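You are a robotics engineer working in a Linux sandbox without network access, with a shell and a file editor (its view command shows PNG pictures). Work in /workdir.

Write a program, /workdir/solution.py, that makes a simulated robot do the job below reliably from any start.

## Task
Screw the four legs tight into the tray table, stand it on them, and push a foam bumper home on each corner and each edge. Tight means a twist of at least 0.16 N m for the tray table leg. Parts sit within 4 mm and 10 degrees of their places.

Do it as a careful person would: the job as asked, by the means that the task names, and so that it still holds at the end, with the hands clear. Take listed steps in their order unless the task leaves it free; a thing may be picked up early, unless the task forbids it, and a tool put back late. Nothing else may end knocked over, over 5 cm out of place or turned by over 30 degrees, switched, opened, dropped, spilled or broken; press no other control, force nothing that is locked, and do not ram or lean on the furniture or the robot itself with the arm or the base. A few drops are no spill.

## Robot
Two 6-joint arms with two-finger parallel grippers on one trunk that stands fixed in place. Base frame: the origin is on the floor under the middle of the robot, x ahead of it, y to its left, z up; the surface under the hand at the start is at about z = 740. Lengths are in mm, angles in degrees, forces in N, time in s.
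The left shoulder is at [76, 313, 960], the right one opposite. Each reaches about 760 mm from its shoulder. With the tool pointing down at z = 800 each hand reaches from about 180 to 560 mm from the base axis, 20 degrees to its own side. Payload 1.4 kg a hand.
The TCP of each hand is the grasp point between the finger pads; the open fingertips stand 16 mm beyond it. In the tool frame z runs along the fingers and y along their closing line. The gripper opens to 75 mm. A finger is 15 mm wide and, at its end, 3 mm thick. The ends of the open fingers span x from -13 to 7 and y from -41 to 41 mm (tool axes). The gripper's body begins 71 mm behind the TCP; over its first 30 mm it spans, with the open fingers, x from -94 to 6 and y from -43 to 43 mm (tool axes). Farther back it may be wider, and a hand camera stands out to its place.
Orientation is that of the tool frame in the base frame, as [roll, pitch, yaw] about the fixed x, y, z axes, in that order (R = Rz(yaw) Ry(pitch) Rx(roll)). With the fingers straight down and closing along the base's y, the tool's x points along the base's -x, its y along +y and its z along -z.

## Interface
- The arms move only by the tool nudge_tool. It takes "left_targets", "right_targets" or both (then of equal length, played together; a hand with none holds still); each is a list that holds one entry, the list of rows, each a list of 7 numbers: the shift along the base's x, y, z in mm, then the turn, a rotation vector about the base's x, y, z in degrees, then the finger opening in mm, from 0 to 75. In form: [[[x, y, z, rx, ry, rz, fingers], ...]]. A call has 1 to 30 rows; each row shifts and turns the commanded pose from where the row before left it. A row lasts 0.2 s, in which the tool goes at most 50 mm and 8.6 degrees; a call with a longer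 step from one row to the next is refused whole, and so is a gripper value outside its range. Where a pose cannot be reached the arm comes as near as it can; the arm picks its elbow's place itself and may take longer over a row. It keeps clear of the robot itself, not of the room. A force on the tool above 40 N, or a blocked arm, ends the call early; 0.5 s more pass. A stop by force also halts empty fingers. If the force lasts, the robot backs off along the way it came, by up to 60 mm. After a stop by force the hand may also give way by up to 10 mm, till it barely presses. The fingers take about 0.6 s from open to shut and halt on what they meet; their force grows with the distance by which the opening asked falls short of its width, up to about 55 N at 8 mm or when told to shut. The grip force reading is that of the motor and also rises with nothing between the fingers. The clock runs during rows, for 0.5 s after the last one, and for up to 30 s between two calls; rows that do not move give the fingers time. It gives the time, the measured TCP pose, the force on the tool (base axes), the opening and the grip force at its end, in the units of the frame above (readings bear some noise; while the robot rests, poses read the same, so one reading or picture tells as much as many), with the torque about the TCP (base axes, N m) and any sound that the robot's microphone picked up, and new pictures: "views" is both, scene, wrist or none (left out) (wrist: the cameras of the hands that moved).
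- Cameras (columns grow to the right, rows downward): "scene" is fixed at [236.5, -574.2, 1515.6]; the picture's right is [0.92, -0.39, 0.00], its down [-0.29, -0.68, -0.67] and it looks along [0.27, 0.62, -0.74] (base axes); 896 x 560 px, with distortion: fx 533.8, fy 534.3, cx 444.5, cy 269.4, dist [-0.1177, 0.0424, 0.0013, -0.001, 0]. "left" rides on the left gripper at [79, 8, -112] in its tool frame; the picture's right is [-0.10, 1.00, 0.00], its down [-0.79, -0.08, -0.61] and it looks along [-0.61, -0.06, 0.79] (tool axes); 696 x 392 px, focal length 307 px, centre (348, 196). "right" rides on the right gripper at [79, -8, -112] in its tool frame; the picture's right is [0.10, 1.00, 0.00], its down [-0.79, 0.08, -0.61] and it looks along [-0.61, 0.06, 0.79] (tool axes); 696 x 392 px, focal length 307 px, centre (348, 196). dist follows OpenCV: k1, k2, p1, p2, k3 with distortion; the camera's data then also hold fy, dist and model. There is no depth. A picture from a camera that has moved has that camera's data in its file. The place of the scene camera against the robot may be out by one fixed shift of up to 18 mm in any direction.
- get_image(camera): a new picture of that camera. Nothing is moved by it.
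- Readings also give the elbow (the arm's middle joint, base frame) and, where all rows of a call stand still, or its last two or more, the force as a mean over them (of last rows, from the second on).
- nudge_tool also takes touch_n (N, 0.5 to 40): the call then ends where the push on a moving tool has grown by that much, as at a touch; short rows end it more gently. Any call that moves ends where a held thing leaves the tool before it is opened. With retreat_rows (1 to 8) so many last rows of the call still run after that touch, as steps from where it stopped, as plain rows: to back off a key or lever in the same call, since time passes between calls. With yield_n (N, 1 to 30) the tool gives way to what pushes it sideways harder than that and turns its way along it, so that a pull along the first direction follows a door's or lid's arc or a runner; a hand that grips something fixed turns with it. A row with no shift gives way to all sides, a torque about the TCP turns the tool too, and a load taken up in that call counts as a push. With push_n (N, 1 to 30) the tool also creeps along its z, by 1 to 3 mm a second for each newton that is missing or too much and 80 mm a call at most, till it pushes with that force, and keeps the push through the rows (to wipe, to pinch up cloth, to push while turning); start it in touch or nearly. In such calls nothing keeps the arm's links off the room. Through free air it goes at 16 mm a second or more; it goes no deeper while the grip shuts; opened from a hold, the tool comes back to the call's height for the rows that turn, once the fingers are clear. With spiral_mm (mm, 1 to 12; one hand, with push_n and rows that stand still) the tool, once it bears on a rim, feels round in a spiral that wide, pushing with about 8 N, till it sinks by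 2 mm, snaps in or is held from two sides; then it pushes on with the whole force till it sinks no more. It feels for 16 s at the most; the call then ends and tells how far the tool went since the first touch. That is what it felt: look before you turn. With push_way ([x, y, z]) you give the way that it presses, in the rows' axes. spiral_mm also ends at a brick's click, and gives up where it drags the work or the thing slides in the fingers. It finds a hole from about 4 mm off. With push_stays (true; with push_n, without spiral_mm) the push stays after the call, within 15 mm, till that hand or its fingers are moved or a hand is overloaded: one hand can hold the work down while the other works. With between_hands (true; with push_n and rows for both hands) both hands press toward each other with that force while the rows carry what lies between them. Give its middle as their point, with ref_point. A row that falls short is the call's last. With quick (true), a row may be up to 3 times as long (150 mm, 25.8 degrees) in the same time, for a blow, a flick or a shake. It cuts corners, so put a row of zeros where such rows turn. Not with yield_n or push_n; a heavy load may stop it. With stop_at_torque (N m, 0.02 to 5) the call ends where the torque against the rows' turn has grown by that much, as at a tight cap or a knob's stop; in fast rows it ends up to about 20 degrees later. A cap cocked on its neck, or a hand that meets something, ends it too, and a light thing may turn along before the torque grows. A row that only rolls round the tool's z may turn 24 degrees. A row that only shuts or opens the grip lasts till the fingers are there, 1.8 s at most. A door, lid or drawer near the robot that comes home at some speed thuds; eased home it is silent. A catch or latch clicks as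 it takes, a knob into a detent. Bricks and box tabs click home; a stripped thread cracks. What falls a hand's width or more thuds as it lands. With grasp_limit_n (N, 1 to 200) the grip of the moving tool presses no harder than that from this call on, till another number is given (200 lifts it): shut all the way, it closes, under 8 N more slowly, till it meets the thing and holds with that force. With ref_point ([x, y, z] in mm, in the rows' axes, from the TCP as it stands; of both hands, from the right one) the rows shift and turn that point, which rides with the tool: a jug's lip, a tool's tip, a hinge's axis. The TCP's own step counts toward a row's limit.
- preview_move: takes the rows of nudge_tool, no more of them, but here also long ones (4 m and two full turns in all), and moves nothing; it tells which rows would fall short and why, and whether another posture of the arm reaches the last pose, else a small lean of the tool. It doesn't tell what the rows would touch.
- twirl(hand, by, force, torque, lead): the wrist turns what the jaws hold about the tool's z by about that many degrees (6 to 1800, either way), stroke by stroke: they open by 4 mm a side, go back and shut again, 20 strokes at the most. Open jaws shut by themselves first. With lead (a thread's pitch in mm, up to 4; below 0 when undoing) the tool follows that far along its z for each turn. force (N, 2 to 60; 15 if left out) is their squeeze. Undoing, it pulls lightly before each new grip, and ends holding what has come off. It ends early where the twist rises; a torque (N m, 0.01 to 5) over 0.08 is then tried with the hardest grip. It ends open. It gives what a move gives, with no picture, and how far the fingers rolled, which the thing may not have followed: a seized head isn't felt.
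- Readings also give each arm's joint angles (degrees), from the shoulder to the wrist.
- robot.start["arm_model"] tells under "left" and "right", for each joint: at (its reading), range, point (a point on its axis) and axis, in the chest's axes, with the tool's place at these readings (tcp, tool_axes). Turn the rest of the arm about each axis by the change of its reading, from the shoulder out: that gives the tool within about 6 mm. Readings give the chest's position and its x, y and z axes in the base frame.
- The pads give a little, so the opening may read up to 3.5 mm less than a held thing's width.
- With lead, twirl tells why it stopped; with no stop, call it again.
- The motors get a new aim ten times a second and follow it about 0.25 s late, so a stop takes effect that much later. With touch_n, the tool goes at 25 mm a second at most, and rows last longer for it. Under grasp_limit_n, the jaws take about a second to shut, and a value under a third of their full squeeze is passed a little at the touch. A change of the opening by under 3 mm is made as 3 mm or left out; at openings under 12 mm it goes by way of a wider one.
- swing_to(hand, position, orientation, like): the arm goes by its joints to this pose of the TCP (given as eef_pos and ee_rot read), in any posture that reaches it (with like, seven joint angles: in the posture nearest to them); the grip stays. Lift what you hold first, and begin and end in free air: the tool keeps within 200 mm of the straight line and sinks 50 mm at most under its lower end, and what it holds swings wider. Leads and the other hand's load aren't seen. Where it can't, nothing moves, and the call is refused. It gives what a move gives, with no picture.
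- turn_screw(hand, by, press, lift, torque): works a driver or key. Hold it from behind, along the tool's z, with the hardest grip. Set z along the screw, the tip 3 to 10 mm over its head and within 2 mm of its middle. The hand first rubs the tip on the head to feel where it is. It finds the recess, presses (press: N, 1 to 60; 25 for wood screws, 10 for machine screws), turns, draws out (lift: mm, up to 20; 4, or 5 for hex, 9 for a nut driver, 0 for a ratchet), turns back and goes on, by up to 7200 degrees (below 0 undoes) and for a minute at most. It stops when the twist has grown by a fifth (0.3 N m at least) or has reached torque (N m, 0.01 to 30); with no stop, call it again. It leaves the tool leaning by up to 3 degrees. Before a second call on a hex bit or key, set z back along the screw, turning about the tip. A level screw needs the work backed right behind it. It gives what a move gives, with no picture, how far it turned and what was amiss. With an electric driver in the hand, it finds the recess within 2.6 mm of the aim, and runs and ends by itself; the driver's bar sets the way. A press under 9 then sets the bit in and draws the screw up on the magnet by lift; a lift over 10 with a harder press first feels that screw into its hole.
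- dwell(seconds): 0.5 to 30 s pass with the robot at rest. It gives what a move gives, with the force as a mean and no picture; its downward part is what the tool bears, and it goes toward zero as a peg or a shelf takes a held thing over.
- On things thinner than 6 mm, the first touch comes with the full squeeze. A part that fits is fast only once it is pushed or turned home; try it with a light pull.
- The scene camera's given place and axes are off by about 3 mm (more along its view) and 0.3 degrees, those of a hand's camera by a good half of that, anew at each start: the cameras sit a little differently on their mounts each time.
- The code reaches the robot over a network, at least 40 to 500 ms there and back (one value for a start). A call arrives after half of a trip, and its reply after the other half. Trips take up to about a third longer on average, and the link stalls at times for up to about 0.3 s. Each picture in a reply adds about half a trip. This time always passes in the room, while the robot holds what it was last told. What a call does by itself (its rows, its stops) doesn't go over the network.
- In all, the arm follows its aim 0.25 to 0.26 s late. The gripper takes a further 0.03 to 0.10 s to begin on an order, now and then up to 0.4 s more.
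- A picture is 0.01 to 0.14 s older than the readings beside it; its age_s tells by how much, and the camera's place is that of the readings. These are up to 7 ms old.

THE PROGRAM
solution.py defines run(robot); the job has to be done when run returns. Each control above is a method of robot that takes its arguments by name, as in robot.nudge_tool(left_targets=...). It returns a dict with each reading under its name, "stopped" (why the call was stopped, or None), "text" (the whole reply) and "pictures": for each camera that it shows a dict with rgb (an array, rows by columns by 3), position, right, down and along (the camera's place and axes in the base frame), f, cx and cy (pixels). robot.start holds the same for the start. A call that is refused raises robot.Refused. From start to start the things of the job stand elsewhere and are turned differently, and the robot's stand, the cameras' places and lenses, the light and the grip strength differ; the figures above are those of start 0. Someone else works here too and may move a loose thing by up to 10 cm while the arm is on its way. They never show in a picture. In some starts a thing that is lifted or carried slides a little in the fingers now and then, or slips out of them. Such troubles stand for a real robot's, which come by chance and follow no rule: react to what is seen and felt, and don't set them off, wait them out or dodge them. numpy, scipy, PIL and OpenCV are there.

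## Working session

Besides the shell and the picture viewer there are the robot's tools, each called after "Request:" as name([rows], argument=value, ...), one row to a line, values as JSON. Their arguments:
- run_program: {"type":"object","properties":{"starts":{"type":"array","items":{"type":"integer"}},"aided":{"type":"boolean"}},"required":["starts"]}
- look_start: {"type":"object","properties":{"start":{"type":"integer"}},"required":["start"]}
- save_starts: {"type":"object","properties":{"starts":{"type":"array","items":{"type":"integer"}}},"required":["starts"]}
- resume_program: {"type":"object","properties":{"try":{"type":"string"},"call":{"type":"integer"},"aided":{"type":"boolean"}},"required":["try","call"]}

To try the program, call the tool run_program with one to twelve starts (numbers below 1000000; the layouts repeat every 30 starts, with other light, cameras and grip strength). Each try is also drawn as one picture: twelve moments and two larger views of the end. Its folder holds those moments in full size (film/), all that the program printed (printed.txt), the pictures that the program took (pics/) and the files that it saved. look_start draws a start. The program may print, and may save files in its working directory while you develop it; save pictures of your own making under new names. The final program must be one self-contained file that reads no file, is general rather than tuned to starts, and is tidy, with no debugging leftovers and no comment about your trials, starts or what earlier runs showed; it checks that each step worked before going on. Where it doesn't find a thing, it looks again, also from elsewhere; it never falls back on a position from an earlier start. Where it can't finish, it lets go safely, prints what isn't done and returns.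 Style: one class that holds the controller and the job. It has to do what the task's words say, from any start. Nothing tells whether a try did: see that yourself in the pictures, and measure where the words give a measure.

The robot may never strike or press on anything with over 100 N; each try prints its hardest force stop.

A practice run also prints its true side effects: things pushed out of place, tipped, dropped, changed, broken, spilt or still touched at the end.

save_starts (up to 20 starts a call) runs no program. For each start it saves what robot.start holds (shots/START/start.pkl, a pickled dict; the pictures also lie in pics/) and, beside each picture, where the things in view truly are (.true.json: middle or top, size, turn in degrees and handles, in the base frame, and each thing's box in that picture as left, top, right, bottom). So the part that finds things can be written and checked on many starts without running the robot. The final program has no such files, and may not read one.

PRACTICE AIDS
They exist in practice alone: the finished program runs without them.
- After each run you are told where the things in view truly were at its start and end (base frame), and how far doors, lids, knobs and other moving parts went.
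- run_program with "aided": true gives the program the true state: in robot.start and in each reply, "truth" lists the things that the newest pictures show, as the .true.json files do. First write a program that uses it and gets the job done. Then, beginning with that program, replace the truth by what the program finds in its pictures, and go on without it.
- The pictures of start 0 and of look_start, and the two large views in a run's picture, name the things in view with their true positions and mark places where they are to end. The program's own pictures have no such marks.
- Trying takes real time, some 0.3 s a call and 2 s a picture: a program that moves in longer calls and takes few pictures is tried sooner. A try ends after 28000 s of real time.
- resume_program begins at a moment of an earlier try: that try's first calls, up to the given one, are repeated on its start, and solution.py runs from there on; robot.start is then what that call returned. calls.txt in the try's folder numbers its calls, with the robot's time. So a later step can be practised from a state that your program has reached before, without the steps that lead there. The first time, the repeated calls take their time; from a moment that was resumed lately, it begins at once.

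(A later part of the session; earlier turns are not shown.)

```bash
cd /workdir; cat src/d_estimate.py
```

```text
class Assembler:
    """The estimate of the scene, the control of the arms, and the job."""

    def __init__(self, robot):
        self.robot = robot
        self.arms, self.things, self.views, self.done = {}, {}, [], set()
        self.random = np.random.default_rng(0)
        self.cov = np.diag(np.tile(ERROR_SPREAD, 2) ** 2)
        for i, hand in enumerate(HANDS):
            start, picture = robot.start, robot.start["pictures"][hand]
            grip, camera = read_pose(start, hand), shift(*picture["position"])
            camera[:3, :3] = Rotation.from_matrix(np.transpose(
                [picture["right"], picture["down"], picture["along"]])).as_matrix()
            joints = from_readings(hand, start[hand + "_joint angles"])
            self.arms[hand] = SimpleNamespace(
                errors=ERROR_MEAN.copy(), block=slice(36 * i, 36 * i + 36),
                lens=inverse(grip) @ camera, reference=board_colour(picture["rgb"]),
                size=picture["rgb"].shape[:2], focal=picture["f"],
                centre=np.array([picture["cx"], picture["cy"]]) - 0.5, joints=joints, lag=np.zeros(6),
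                command=joints, aim=joints, load=np.zeros(6), way=np.zeros(6), bias=np.zeros(6),
                friction=FRICTION.copy(), opening=75.0, width=start[hand + "_grip_width"],
                held=None, placed=None)

    # ------------------------------------------------------------------------------- the estimate

    def joint_error(self, hand, joints, lag):
        errors = self.arms[hand].errors
        return (errors[ZERO] + errors[DRIFT] + errors[SAG] * own_weight(chain(hand, joints))
                + errors[PLAY] * np.clip(lag / (0.8 * FRICTION), -1, 1) - FLEX * lag)

    def footing(self, hand):
        return shift(*BASE[hand]) @ motion(self.arms[hand].errors[FOOT]) @ shift(*-BASE[hand])

    def frames(self, hand, joints, lag=0.0):
        """Where the links truly are at these readings."""
        return self.footing(hand) @ chain(hand, joints + self.joint_error(hand, joints, lag))

    def joints_for(self, hand, poses, lag=0.0):
        """The readings at which the tool truly has these poses."""
        true = solve(hand, inverse(self.footing(hand)) @ poses)
        return true - self.joint_error(hand, true - self.arms[hand].errors[ZERO], lag)

    def arm_now(self, hand):
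        arm = self.arms[hand]
        if arm.placed is None:
            frames = self.frames(hand, arm.joints, arm.lag)
            axes = joint_axes(frames)
            screws = np.c_[np.cross(frames[:6, :3, 3], axes) * RAD, axes].T
            arm.placed = frames, np.hstack([
                screws, screws * own_weight(chain(hand, arm.joints)),
                screws * np.clip(arm.lag / (0.8 * FRICTION), -1, 1), screws,
                adjoint(shift(*BASE[hand])), np.zeros((6, 6))])
        return arm.placed

    def place(self, name):
        """The pose of a hand or a thing in the base frame."""
        if name is None:
            return np.eye(4)
        if name in HANDS:
            return self.arm_now(name)[0][6]
        return self.place(self.things[name].parent) @ self.things[name].pose

    def twist(self, name):
        """How a hand or a thing moves with each number of the filter's state."""
        if name in self.things:
            matrix = self.twist(self.things[name].parent)
            matrix[:, self.things[name].block] += adjoint(self.place(name))
            return matrix
        matrix = np.zeros((6, len(self.cov)))
        if name in HANDS:
            matrix[:, self.arms[name].block] = self.arm_now(name)[1]
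        return matrix

    def camera(self, hand):
        arm = self.arms[hand]
        return self.place(hand) @ arm.lens @ motion(arm.errors[MOUNT])

    def set_joints(self, hand, joints, lag):
        """Takes new readings; the further the arm has moved, the less of its drift is known."""
        arm = self.arms[hand]
        kept = np.exp(-np.abs(joints - arm.joints).max() / 30 - 0.02)
        index = np.arange(len(self.cov))[arm.block][DRIFT]
        self.cov[index] *= kept
        self.cov[:, index] *= kept
        self.cov[index, index] += (1 - kept ** 2) * ERROR_SPREAD[DRIFT] ** 2
        arm.errors[DRIFT] *= kept
        arm.joints, arm.lag, arm.placed = joints, lag, None

    def correct(self, step):
        for arm in self.arms.values():
            arm.errors, arm.placed = arm.errors + step[arm.block], None
        for thing in self.things.values():
            thing.pose = thing.pose @ motion(step[thing.block])

    def observe(self, rows, residuals, spread):
        """A measurement that is linear in the filter's state."""
        noise = np.diag(np.broadcast_to(spread, len(rows)) ** 2)
        gain = self.cov @ rows.T @ np.linalg.inv(rows @ self.cov @ rows.T + noise)
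        self.cov = self.cov - gain @ rows @ self.cov
        self.correct(gain @ residuals)

    def snapshot(self):
        return (self.cov.copy(), {hand: arm.errors.copy() for hand, arm in self.arms.items()},
                {name: SimpleNamespace(**vars(thing)) for name, thing in self.things.items()})

    def restore(self, snapshot):
        self.cov = snapshot[0].copy()
        for hand, arm in self.arms.items():
            arm.errors, arm.placed = snapshot[1][hand].copy(), None
        self.things = {name: SimpleNamespace(**vars(thing)) for name, thing in snapshot[2].items()}

    def put(self, name, pose, spread):
        """Takes a thing to be at this pose, whatever was believed before."""
        if name not in self.things:
            size = len(self.cov)
            self.cov = np.pad(self.cov, (0, 6))
            self.things[name] = SimpleNamespace(kind=name.rstrip(" 1234"), block=slice(size, size + 6))
        thing = self.things[name]
        thing.pose, thing.parent, thing.seat, thing.lost = pose, None, None, False
        self.cov[thing.block] = self.cov[:, thing.block] = 0
        self.loosen(name, spread)

    def loosen(self, name, spread, frame=None):
        """Allows for a thing having moved: along and about the axes of a frame or of the base."""
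        pose, index = self.place(name), self.things[name].block
        mixing = adjoint(inverse(pose) @ (shift(*pose[:3, 3]) if frame is None else frame)) * spread
        self.cov[index, index] += mixing @ mixing.T

    def attach(self, name, parent):
        """From now on the thing moves with this hand or thing, or stays where it is."""
        thing, pose = self.things[name], self.place(name)
        change = np.eye(len(self.cov))
        change[thing.block] += adjoint(inverse(pose)) @ (self.twist(thing.parent) - self.twist(parent))
        self.cov = change @ self.cov @ change.T
        thing.pose, thing.parent = inverse(self.place(parent)) @ pose, parent

    def constrain(self, name, parent, frame, twist, spread):
        """The thing lies by this twist, in the frame's axes, from where it is believed to be."""
        known = np.isfinite(spread)
        rows = adjoint(inverse(frame)) @ (self.twist(name) - self.twist(parent))
        self.observe(rows[known], np.asarray(twist)[known], np.asarray(spread)[known])

    def ground(self, points, but=None):
        """The height of the desk, the board or the flat tray under each point."""
        local = carry(inverse(self.place("board")), points)
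        level = np.where((np.abs(local[..., :2]) < BOARD_HALF).all(-1), BOARD_TOP, DESK)
        if "tray" in self.things and but != "tray" and abs(self.place("tray")[2, 2]) > 0.99:
            local, top = carry(inverse(self.place("tray")), points), self.place("tray")[2, 3] + TRAY_HALF[2]
            level = np.where((np.abs(local[..., :2]) < TRAY_HALF[:2] - 2).all(-1)
                             & (points[..., 2] > top - 8), top, level)
        return level

    def lowest(self, name):
        """The point of a thing, with what is fixed to it, that is nearest to the ground; its height."""
        points = np.concatenate([carry(self.place(part), SHAPES[self.things[part].kind].samples[:, 0])
                                 for part in [name] + self.riders(name)])
        heights = points[:, 2] - self.ground(points, name)
        return points[np.argmin(heights)], heights.min()

    def touches_ground(self, name, spread=0.4):
        point, height = self.lowest(name)
        if abs(height) < 12:
            self.constrain(name, None, shift(*point), -height * np.r_[Z, 0, 0, 0],
                           [np.inf, np.inf, spread, np.inf, np.inf, np.inf])

    def stands_upright(self, name):
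        """The thing rests on the ground with its z axis upward or downward."""
        pose = self.place(name)
        self.constrain(name, None, shift(*pose[:3, 3]),
                       np.r_[0, 0, 0, aligning(pose[:3, 2] * np.sign(pose[2, 2]), Z)],
                       [np.inf, np.inf, np.inf, 0.15, 0.15, np.inf])
        self.touches_ground(name, 0.25)

    # ------------------------------------------------------------------------------------ seeing

    def view_of(self, hand, picture):
        arm = self.arms[hand]
        rgb = picture["rgb"].astype(np.float32)
        colours = classify(rgb, arm.reference)
        colours[gripper_mask(hand, arm.width, colours.shape)] = HIDDEN
        shades = np.dstack([rgb[..., 0] - rgb[..., 1], rgb[..., 2] - rgb[..., 1], 0.35 * rgb[..., 1]])
        return SimpleNamespace(hand=hand, joints=arm.joints, lag=arm.lag, colours=colours,
                               shades=shades, light=rgb[..., 1].copy(), focal=arm.focal, centre=arm.centre,
                               spheres=self.spheres_now(OTHER[hand]))

    def cast(self, view, pixels):
        """What each pixel should show: the thing's name, the colour and the depth."""
        camera = self.camera(view.hand)
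        directions = rays(view, camera, pixels)
        depths = np.full(len(pixels), np.inf)
        names, colours = np.full(len(pixels), "", object), np.full(len(pixels), PLAIN)
        for name, thing in self.things.items():
            eye = inverse(self.place(name)) @ camera
            local = rays(view, eye, pixels)
            for piece in SHAPES[thing.kind].pieces:
                if piece.planes is not None and not thing.lost:
                    depth = entry_depth(piece, eye[:3, 3], local)
                    nearer = depth < depths
                    depths[nearer], names[nearer], colours[nearer] = depth[nearer], name, piece.colour
        offsets = view.spheres[:, :3] - camera[:3, 3]
        along = unit(directions) @ offsets.T
        covered = ((length(offsets) ** 2 - along ** 2 < (view.spheres[:, 3] + 6) ** 2) & (along > 0)
                   & (along < (depths * length(directions))[:, None])).any(1)
        names[covered], colours[covered] = "", HIDDEN
        return names, colours, depths

    def outlines(self, view, names):
        """The parts of the things' outlines that nothing hides and that stand out in colour."""
        camera = self.camera(view.hand)
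        whole = {name: silhouette(view, camera, SHAPES[self.things[name].kind], self.place(name))
                 for name in names}
        probes = [project(view, camera, carry(self.place(name), points))[:, None]
                  + normals[:, None] * np.array([[-1.5], [1.5], [4.0]])
                  for name, (points, normals, _, _) in whole.items()]
        if not probes:
            return {}
        shown, colours, _ = (found.reshape(-1, 3) for found in
                             self.cast(view, np.concatenate(probes).reshape(-1, 2)))
        outlines, first = {}, 0
        for name, parts in whole.items():
            rows, colour = slice(first, first + len(parts[0])), parts[2]
            first = rows.stop
            keep = ((shown[rows, 0] == name) & (colours[rows, 0] == colour)
                    & BORDERS[colour[:, None], colours[rows, 1:]].all(1))
            if keep.sum() > 2:
                outlines[name] = [part[keep] for part in (*parts, colours[rows, 1])]
        return outlines

    def fit(self, view, names):
        """Updates the filter with these things' outlines; tells how well each was borne out."""
        arm, total, widest = self.arms[view.hand], np.zeros(len(self.cov)), np.inf
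        for share in (1, 0.6, 0.35, 0.2, 0.1, 0, 0):
            if share and widest < 3.5:
                continue
            if widest > 5:
                outlines = self.outlines(view, names)
            camera, camera_twist = self.camera(view.hand), self.twist(view.hand)
            camera_twist[:, arm.block][:, MOUNT] = adjoint(camera)
            information, pull = np.zeros_like(self.cov), np.zeros_like(total)
            support, widest = {}, 0
            for name, (points, normals, colours, spans, beyond) in outlines.items():
                world = carry(self.place(name), points)
                pixels, depth = project(view, camera, world), (world - camera[:3, 3]) @ camera[:3, 2]
                slope = np.c_[view.focal * normals, -((pixels - view.centre) * normals).sum(1)]
                slope = slope @ camera[:3, :3].T / np.maximum(depth, 10)[:, None]
                rows = np.c_[slope, np.cross(world, slope) * RAD]
                relative = self.twist(name) - camera_twist
                spread = np.sqrt(np.abs((rows @ (relative @ self.cov @ relative.T) * rows).sum(1)))
                reach = 2.6 + share * np.minimum(2.5 * spread, 36)
                distance, found = find_edges(view, pixels, normals, colours, beyond, reach)
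                weights = (found * spans / (1 + spans.sum() / 400) / 12
                           / (0.12 + ((reach - 2.6) / 3) ** 2) / (1 + (3.5 * distance / reach) ** 2))
                weights *= 0.03 if name == "leaflet" and len(names) > 1 else 1
                information += relative.T @ (rows.T * weights @ rows) @ relative
                pull += relative.T @ (rows.T @ (weights * distance))
                support[name] = agreement(normals, spans, found & (np.abs(distance) < 1.6))
                widest = max(widest, reach.max())
            system = np.eye(len(total)) + self.cov @ information
            step = np.linalg.solve(system, self.cov @ (pull + information @ total)) - total
            self.correct(step)
            total += step
        self.cov = np.linalg.solve(system, self.cov)
        self.cov = (self.cov + self.cov.T) / 2
        return support

    def revisit(self, views, names):
        """Fits things in earlier views."""
        now = {hand: (arm.joints, arm.lag) for hand, arm in self.arms.items()}
        supports = []
        for view in views:
            self.set_joints(view.hand, view.joints, view.lag)
            supports.append(self.fit(view, names))
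        for hand in HANDS:
            self.set_joints(hand, *now[hand])
        return supports

    def unexplained(self, view):
        """The view with what known things account for blanked, its camera, and their depths."""
        arm, (rows, columns) = self.arms[view.hand], view.colours.shape
        now = arm.joints, arm.lag
        arm.joints, arm.lag, arm.placed = view.joints, view.lag, None
        pixels = np.stack(grid(np.arange(1.5, rows, 4), np.arange(1.5, columns, 4))[::-1], -1)
        names, expected, depths = (found.reshape(-1, columns // 4) for found in self.cast(view, pixels))
        camera = self.camera(view.hand)
        (arm.joints, arm.lag), arm.placed = now, None

        def covering(mask):
            return ndimage.binary_dilation(mask).repeat(4, 0).repeat(4, 1)[:rows, :columns]

        colours = view.colours.copy()
        if self.is_known("tray") and self.is_known("leaflet"):
            colours[(colours == WOOD) & ~covering((names == "tray") | (names == "leaflet"))] = LEG_WOOD
        for colour in (FOAM, LEG_WOOD, DARK):
            colours[covering(expected == colour) & (colours == colour)] = HIDDEN
        if not self.is_known("leaflet"):
            colours[covering(names == "tray")] = PLAIN
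        colours[covering(expected == HIDDEN)] = HIDDEN
        colours[covering(names == "leaflet") & (colours == FOAM)] = PLAIN
        depths = np.where(names == "board", 9999, np.minimum(depths, 9999)).astype(np.float32)
        return SimpleNamespace(colours=colours, depths=depths, camera=camera, light=view.light,
                               focal=view.focal, centre=view.centre)

    def is_known(self, name):
        return name in self.things and not self.things[name].lost

    def levels(self):
        """The heights on which a loose thing may lie."""
        if self.is_known("tray"):
            return [BOARD_TOP, self.place("tray")[2, 3] + TRAY_HALF[2]]
        return [BOARD_TOP]

    def search(self, name, views, rests=None):
        """Looks for a thing among what the views show and no known thing accounts for."""
        kind = SHAPES[name.rstrip(" 1234")]
        if name in self.things:
            self.things[name].lost = True
        blanked = [self.unexplained(view) for view in views]
        yaws = {"board": [0], "leaflet": [-30, -15, 0, 15, 30]}.get(name, np.arange(0, 360, 15))
        starts = []
        for level in self.levels():
            for rest in kind.rests if rests is None else rests:
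                height = level + rest[2, 3]
                spots = seeds(blanked, kind, height)
                if level > BOARD_TOP:
                    local = carry(inverse(self.place("tray")), spots)
                    spots = spots[(np.abs(local[:, :2]) < TRAY_HALF[:2]).all(1)]
                turns = spin(2, [0] if name.startswith("leg") and abs(rest[2, 2]) > 0.9 else yaws)
                starts.append((shift(*spots.T)[:, None] @ turns @ shift(0, 0, -rest[2, 3]) @ rest)
                              .reshape(-1, 4, 4))
        spread = np.array([min(kind.spacing / 2, 10)] * 2 + [0, 0, 0, 2 if name == "board" else 6])
        if kind.spacing < 20:
            spread[2:5] = (2.5, 4, 4) if name.startswith("leg") else (1, 1, 1)
        starts = np.concatenate(starts)
        if not len(starts):
            return False
        before, best, most = self.snapshot(), None, -np.inf
        for pose, score in zip(*best_matches(blanked, kind, starts, spread, self.random)):
            if score < (0.4 if kind.spacing < 30 else 0.1):
                continue
            if name.startswith(("long", "short")):
                pose = slot_turned_right(blanked, pose, kind.solids[0].half[0])
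            self.put(name, pose, spread + [1, 1, 0.4, 0.15, 0.15, 0] if name != "board" else (15, 20, 0, 0, 0, 2))
            if name.startswith("leg") and abs(pose[2, 2]) > 0.9:
                self.stands_upright(name)
            elif name.startswith("leg"):
                self.loosen(name, (0, 0, 8, 0, 0, 0), pose)
            nearest = [views[i] for i in np.argsort([-match([view], kind, pose)[0] for view in blanked])]
            self.revisit(nearest[:3], [name])
            if name in PARTS:
                self.touches_ground(name)
            supports = [support[name] for support in self.revisit(nearest, [name]) if name in support]
            evidence = sum(found.pixels * (found.share + found.worst - 0.8) for found in supports)
            self.note(name, score, evidence, supports)
            if evidence > most:
                best, most = self.snapshot(), evidence
            self.restore(before)
        if most > 40:
            self.restore(best)
        return most > 40

    def note(self, *a):
        pass

    def absorb(self, view):
        """Brings the estimate up to date with a new view, allowing for things that have moved."""
        self.views = self.views[-9:] + [view]
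        names = [name for name, thing in self.things.items() if not thing.lost]
        before = self.snapshot()
        support = self.fit(view, names)
        doubtful = [name for name, found in support.items()
                    if name != "board" and found.pixels > 40
                    and (found.share < 0.15 if name == "leaflet" else found.worst < 0.45)]
        failed = []
        for _ in range(2 if doubtful else 0):
            self.restore(before)
            for name in set(doubtful) - set(failed):
                free = self.things[name].seat is None
                self.loosen(name, (7, 7, 2, 2, 2, 5) if free else (2, 2, 2, 1, 1, 1))
            second = self.fit(view, [name for name in names if name not in failed])
            support.update(second)
            if failed:
                break
            failed = [name for name in doubtful if name not in second or second[name].worst < 0.55]
            if not failed:
                break
        for name in set(doubtful) - set(failed):
            if name in PARTS and self.things[name].parent is None:
                self.touches_ground(name)
        for name in failed:
            thing = self.things[name]
            if thing.parent is None and support[name].pixels > 80 and support[name].share < 0.5:
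                thing.lost = True
        return support
```

```bash
cd /workdir; cat src/e_motion.py
```

```text
    # ------------------------------------------------------------------------------------ moving

    def read(self, reply):
        for hand, arm in self.arms.items():
            joints, finer = from_readings(hand, reply[hand + "_joint angles"]), solve(hand, read_pose(reply, hand))
            joints = finer if np.abs(finer - joints).max() < 0.4 else joints
            arm.width = reply[hand + "_grip_width"]
            if np.abs(joints - arm.joints).max() + np.abs(arm.command - joints - arm.lag).max() > 0.02:
                self.set_joints(hand, joints, arm.command - joints)

    def take_over(self, hand):
        """Commands the arm to where it is, so that its command is known again."""
        arm = self.arms[hand]
        arm.command = arm.aim = np.clip(arm.joints, LOWEST, HIGHEST)
        arm.load, arm.way, arm.lag, arm.placed = np.zeros(6), np.zeros(6), np.zeros(6), None
        pose = tool(hand, arm.command)
        angles = Rotation.from_matrix(pose[:3, :3]).as_euler("xyz", degrees=True)
        try:
            self.read(self.robot.swing_to(hand=hand, position=pose[:3, 3].tolist(),
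                                          orientation=angles.tolist(),
                                          like=to_readings(hand, arm.command)))
        except self.robot.Refused:
            pass

    def rows_for(self, tracks, hold, stretch=1):
        """Turns tracks of aims and loads into rows that make up for friction and the slow wrist."""
        commands = {}
        for hand, track in tracks.items():
            arm = self.arms[hand]
            track = np.concatenate([track, track[-1:].repeat(hold, 0)])
            steps = np.diff(track, axis=0)[:, :6]
            lead = np.concatenate([(steps[:-1] + steps[1:]) / 2, np.zeros((1, 6))]) * LEAD_ROWS
            commands[hand] = [arm.command]
            for point, step, ahead in zip(track[1:], steps, lead):
                arm.way = np.where(np.abs(step) > 0.01, np.sign(step), arm.way)
                commands[hand].append(np.clip(
                    point[:6] + point[6:] + ahead + arm.bias + arm.way * arm.friction, LOWEST, HIGHEST))
            arm.aim, arm.load, arm.command = track[-1, :6], track[-1, 6:], commands[hand][-1]
        for _ in range(6):
            poses = {hand: tool(hand, np.array(joints)) for hand, joints in commands.items()}
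            rows = {hand: difference(pose[1:], pose[:-1]) for hand, pose in poses.items()}
            too_long = np.any([(length(row[:, :3]) > 49 * stretch) | (length(row[:, 3:]) > 8.5 * stretch)
                               for row in rows.values()], 0)
            if not too_long.any():
                break
            for joints in commands.values():
                for i in np.flatnonzero(too_long)[::-1]:
                    joints.insert(i + 1, (joints[i] + joints[i + 1]) / 2)
        return {hand: np.c_[row, np.full(len(row), self.arms[hand].opening)] for hand, row in rows.items()}

    def send(self, rows, **options):
        """Plays rows; after a stop, takes the arms over where they are.  Tells why it stopped."""
        count = len(next(iter(rows.values())))
        for first in range(0, count, 30):
            targets = {hand + "_targets": [row[first:first + 30].tolist()] for hand, row in rows.items()}
            self.reply = self.robot.nudge_tool(**targets, **options)
            self.read(self.reply)
            if self.reply["stopped"]:
                reply = self.reply
                for hand in rows:
                    self.take_over(hand)
                return reply["stopped"]
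        return None

    def drive(self, paths, pace=1.0, hold=1, loads=None, fingers=(None, None), **options):
        """Moves arms together through joint angles.

        Loads are command offsets that make forces; fingers are openings for before and after.
        """
        points = {}
        for hand, path in paths.items():
            arm, path = self.arms[hand], np.reshape(path, (-1, 6))
            load = np.broadcast_to(0 if loads is None else loads[hand], path.shape)
            start = np.r_[arm.joints if loads is None else arm.aim, arm.load]
            points[hand] = np.vstack([start, np.c_[path, load]])
            arm.opening = arm.opening if fingers[0] is None else float(fingers[0])
        rows_needed = 1e-3
        for hand, track in points.items():
            poses = tool(hand, track[:, :6] + track[:, 6:])
            steps = difference(poses[1:], poses[:-1])
            rows_needed = np.maximum(rows_needed, np.max(
                [length(steps[:, :3]) / 38, length(steps[:, 3:]) / 6.5,
                 np.abs(np.diff(track, axis=0)).max(1) / 7], 0) / pace)
        clock = np.r_[0, np.cumsum(rows_needed)]
        parts, is_quick = int(np.ceil(clock[-1] / 23)), bool(pace > 1.1)
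        before = {hand: self.arms[hand].joints for hand in paths}
        for part in range(parts):
            count = int(np.ceil(clock[-1] / parts * 1.1 + min(clock[-1], 1.5) - 0.3)) or 1
            speeds = np.minimum(np.minimum(np.arange(count) + 1, count - np.arange(count)), 2.5)
            times = (part + np.r_[0, np.cumsum(speeds)] / speeds.sum()) * clock[-1] / parts
            tracks = {hand: np.transpose([np.interp(times, clock, column) for column in track.T])
                      for hand, track in points.items()}
            rows = self.rows_for(tracks, hold if part == parts - 1 else 0, 3 if is_quick else 1)
            for hand in paths:
                if part == 0 and fingers[0] is not None:
                    rows[hand] = np.vstack([self.finger_row(hand, fingers[0]), rows[hand]])
                if part == parts - 1 and fingers[1] is not None:
                    rows[hand] = np.vstack([rows[hand], self.finger_row(hand, fingers[1])])
            stopped = self.send(rows, **options, **({"quick": True} if is_quick else {}))
            if stopped:
                raise RuntimeError(f"a move was stopped: {stopped}")
        if loads is None and hold >= 2 and fingers[1] is None:
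            for hand in paths:
                self.learn_friction(hand, before[hand])

    def learn_friction(self, hand, before):
        arm = self.arms[hand]
        miss = np.clip(arm.aim - arm.joints, -0.8, 0.8) * (np.abs(arm.aim - before) > 0.05)
        arm.bias = np.clip(arm.bias + 0.55 * miss, -2.5, 2.5)
        arm.friction = np.clip(arm.friction + 0.3 * miss * arm.way, 0.4 * FRICTION, 1.8 * FRICTION)

    def settle(self, hand, pose, tolerance=1.0, point=(0, 0, 0), tries=4):
        """Corrects the tool till a point that rides on it is in place; gives the miss that is left."""
        arm, tip = self.arms[hand], shift(*point)
        for attempt in range(tries + 1):
            miss = difference(pose @ tip, self.place(hand) @ tip)
            miss = max(length(miss[:3]), length(miss[3:]))
            if miss < tolerance or attempt == tries:
                return miss
            goal = self.joints_for(hand, pose, arm.lag)
            worth_it = np.abs(goal - arm.joints) > np.array([6, 7, 7, 10, 10, 20]) * tolerance / 100
            before = arm.joints
            self.send(self.rows_for({hand: np.c_[[np.where(worth_it, before, arm.aim),
                                                  np.where(worth_it, goal, arm.aim)], np.zeros((2, 6))]}, 2))
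            self.learn_friction(hand, np.where(worth_it, before, arm.aim))

    def glide(self, hand, poses, pace=0.4, hold=2, **options):
        """Moves the tool straight to a pose, or through several."""
        if poses.ndim == 2:
            poses = straight(self.place(hand), poses, 4)
        self.drive({hand: self.joint_path(hand, poses)}, pace, hold, **options)

    def joint_path(self, hand, poses, loads=0.0):
        """The readings along a way, with the backlash that each joint's direction brings."""
        arm = self.arms[hand]
        steps = np.diff(self.joints_for(hand, np.concatenate([[self.place(hand)], poses])), axis=0)
        ways = np.where(np.abs(steps) > 0.02, np.sign(steps), arm.way)
        return self.joints_for(hand, poses, ways * arm.friction + loads)

    def exert(self, moves, pace=0.4, hold=1, **options):
        """Moves tools together; moves gives for each hand its poses and the forces to exert there."""
        paths, loads = {}, {}
        for hand, (poses, forces) in moves.items():
            frames = chain(hand, self.joints_for(hand, poses))
            loads[hand] = torques(frames, frames[:, 6, :3, 3], forces) / STIFFNESS
            paths[hand] = self.joint_path(hand, poses, loads[hand])
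        self.drive(paths, pace, hold, loads, **options)

    def relax(self, *hands):
        """Takes the strain out of arms that press on something."""
        for hand in hands:
            self.arms[hand].way = np.zeros(6)
        self.drive({hand: self.arms[hand].joints for hand in hands})

    def finger_row(self, hand, opening):
        self.arms[hand].opening = float(opening)
        return np.array([[0] * 6 + [opening]], float)

    def grip(self, hand, opening, **options):
        """Sets the fingers and gives the width that they come to."""
        self.send({hand: self.finger_row(hand, opening)}, **options)
        return self.arms[hand].width

    def pictures(self, *hands):
        self.send({hand: self.finger_row(hand, self.arms[hand].opening) for hand in hands}, views="wrist")
        return [self.view_of(hand, self.reply["pictures"][hand]) for hand in hands]

    def look(self, hand):
        """Takes a picture and tells how well it bears out each thing."""
        return self.absorb(self.pictures(hand)[0])

    # ---------------------------------------------------------------------------------- planning

    def riders(self, name):
        """All things that move with this hand or thing."""
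        return [rider for child, thing in self.things.items() if thing.parent == name
                for rider in [child] + self.riders(child)]

    def spheres_of(self, names, frame=None):
        """The spheres that cover these things, in the frame of a hand, a thing or the base."""
        return np.concatenate([np.zeros((0, 4))] + [
            placed_spheres(inverse(self.place(frame)) @ self.place(name),
                           SHAPES[self.things[name].kind].spheres) for name in names])

    def spheres_now(self, hand):
        return arm_spheres(self.arm_now(hand)[0], self.arms[hand].width)

    def gap_from(self, names, spheres):
        """The least distance of each set of spheres from these things."""
        flat, gaps = spheres.reshape(-1, 4), [np.full(spheres.shape[:-1], 99.0)]
        low, high = (flat[:, :3] - flat[:, 3:]).min(0), (flat[:, :3] + flat[:, 3:]).max(0)
        for name in names:
            pose = self.place(name)
            for part in SHAPES[self.things[name].kind].solids:
                middle = (pose @ part.frame)[:3, 3]
                if length(middle - np.clip(middle, low, high)) < length(part.half) + 40:
                    gaps.append(gap_to(part, pose, spheres))
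        return np.min(gaps, (0, -1))

    def clearance(self, spheres, ignore=(), floor=True):
        """The least distance of each set of spheres from the things, the desk and the robot's stand."""
        gaps = [gap_to(part, np.eye(4), spheres) for part in ROBOT_SOLIDS]
        if floor:
            board = np.abs(spheres[..., :2] - self.place("board")[:2, 3])
            level = np.where((board < BOARD_HALF + 3 + spheres[..., 3:]).all(-1), BOARD_TOP, DESK)
            gaps.append(spheres[..., 2] - spheres[..., 3] - level)
        names = [name for name in self.things if name not in ignore]
        return np.minimum(np.min(gaps, (0, -1)), self.gap_from(names, spheres))

    def spheres_at(self, hand, joints, opening):
        spheres = arm_spheres(self.frames(hand, joints), opening)
        spheres[..., 3] += np.clip(spheres[..., 3] - 6, 0, 4)
        return spheres

    def arm_clearance(self, hand, joints, opening, ignore=(), other=True):
        """The clearance of an arm at these readings; what it holds isn't counted."""
        spheres = self.spheres_at(hand, joints, opening)
        gaps = self.clearance(spheres, list(ignore) + self.riders(hand))
        if other:
            gaps = np.minimum(gaps, between(spheres[..., ::2, :], self.spheres_now(OTHER[hand])[::2]) - 25)
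        return gaps

    def way_clearance(self, hand, joints):
        """The clearance of an arm and of what it holds, at each of these readings."""
        arm, riders = self.arms[hand], self.riders(hand)
        gaps = self.arm_clearance(hand, joints, max(arm.width, arm.opening))
        if riders:
            spheres = placed_spheres(self.frames(hand, joints)[..., 6, :, :], self.spheres_of(riders, hand))
            gaps = np.minimum(gaps, self.clearance(spheres, riders))
            gaps = np.minimum(gaps, between(spheres, self.spheres_now(OTHER[hand])[::2]) - 15)
        return gaps

    def route(self, hand, goal):
        """A path of joint angles to the goal that keeps clear of everything, or None."""
        start = self.arms[hand].joints
        ends = np.array([start, goal])
        end_gaps, poses = self.way_clearance(hand, ends), self.frames(hand, ends)[:, 6]

        def raised(end, height, back=0):
            shares = np.array([1, 0.75, 0.5])
            options = self.joints_for(hand, shift(0, 0, height * shares) @ poses[end] @ shift(0, 0, -back * shares))
            fine = slack(options) > -25
            return np.clip(options[np.argmax(fine)], LOWEST + 2, HIGHEST - 2) if fine.any() else ends[end]

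        detours = [[]] + [[raised(0, first), raised(1, second)] for first, second in
                          ((40, 40), (100, 40), (40, 100), (100, 100), (170, 170))]
        for count in range(120):
            lifts = self.random.uniform(-20, (140, 70), (2, 2)).clip(0)
            middle = (start + goal) / 2 + self.random.normal([0, -20, -10, 0, 0, 0], [15, 15, 15, 15, 15, 30])
            detours.append([raised(0, *lifts[0]), *[np.clip(middle, LOWEST + 5, HIGHEST - 5)] * (count % 2),
                            raised(1, *lifts[1])])
        best, least = None, -8
        for detour in detours:
            path = subdivided(np.array([start, *detour, goal]), 2.5)
            run = np.r_[0, np.cumsum(length(np.diff(tool(hand, path)[:, :3, 3], axis=0)))]
            needed = np.minimum(22, np.minimum(end_gaps[0] - 2 + run / 6, end_gaps[1] - 2 + (run[-1] - run) / 6))
            spare = (self.way_clearance(hand, path) - needed).min()
            if spare > least:
                best, least = path[1:], spare
            if spare >= 0:
                break
        return best

    def travel(self, hand, goal, hold=1):
        """Takes an arm to these joint angles, moving the other one out of the way if need be."""
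        other = OTHER[hand]
        may_move = not self.arms[other].held
        if may_move and between(self.spheres_at(hand, goal, 50), self.spheres_now(other)) < 90:
            self.park(other)
        path = self.route(hand, goal)
        if path is None and may_move:
            self.park(other)
            path = self.route(hand, goal)
        if path is None:
            raise RuntimeError(f"the {hand} arm has no free way")
        self.drive({hand: path}, 1.0 if self.arms[hand].held else 1.4, hold)

    def is_parked(self, hand):
        return np.abs(self.arms[hand].joints - PARKED * MIRROR[hand]).max() < 6

    def park(self, hand):
        if not self.is_parked(hand):
            path = self.route(hand, PARKED * MIRROR[hand])
            if path is None:
                raise RuntimeError(f"the {hand} arm has no free way back")
            self.drive({hand: path}, 1.4, hold=0)

    def rate(self, hand, poses):
        """The joint angles for sequences of poses, and how awkward each is: infinite if out of reach."""
        rough = solve(hand, inverse(self.footing(hand)) @ poses) - self.arms[hand].errors[ZERO]
        room = slack(rough).min(-1)
        cost = (np.maximum(9 - room, 0) ** 2 / 20 + (np.abs(rough[..., 4]).max(-1) / 70) ** 4
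                + (np.abs(rough[..., 5]).max(-1) / 130) ** 2)
        return rough, np.where(room > 2.5, cost, np.inf)

    def feasible(self, hand, poses, costs, opening, ignore=(), margin=2.5, enough=40, carried=None):
        """The costs of sequences of poses, with awkwardness and closeness added; the cheapest only.

        Carried gives things that move along, and their motion at each pose of the sequence.
        """
        costs, checked = costs + self.rate(hand, poses)[1], np.full(len(poses), np.inf)
        order = np.argsort(costs)[:min(3000, np.isfinite(costs).sum())]
        batch = max(20, 500 // poses.shape[1])
        for first in range(0, len(order), batch):
            chosen = order[first:first + batch]
            spheres = self.spheres_at(hand, self.joints_for(hand, poses[chosen]), opening)
            gaps = self.clearance(spheres, [*ignore, *self.riders(hand), *(carried[0] if carried else ())])
            if carried:
                gaps = np.minimum(gaps, self.gap_from(carried[0], placed_spheres(inverse(carried[1]), spheres)))
            gaps = gaps.min(-1)
            checked[chosen] = np.where(gaps > margin, costs[chosen] + 4 / np.maximum(gaps, 1), np.inf)
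            if np.isfinite(checked).sum() >= enough:
                break
        return checked

    # ----------------------------------------------------------------------------------- finding

    def survey(self):
        """Looks over the desk from several sides, finds all things and calibrates the arms."""
        for hand in HANDS:
            self.take_over(hand)
            self.arms[hand].opening = 0.0
        views = []
        for joints in SURVEY:
            self.drive({hand: joints * MIRROR[hand] for hand in HANDS}, hold=2)
            views += self.pictures(*HANDS)
        if not self.search("board", views):
            raise RuntimeError("the work board was not found")
        for name in PARTS[:1] + ["leaflet"] + PARTS[1:]:
            self.search(name, views)
        self.revisit(views, list(self.things))
        self.views = views
```

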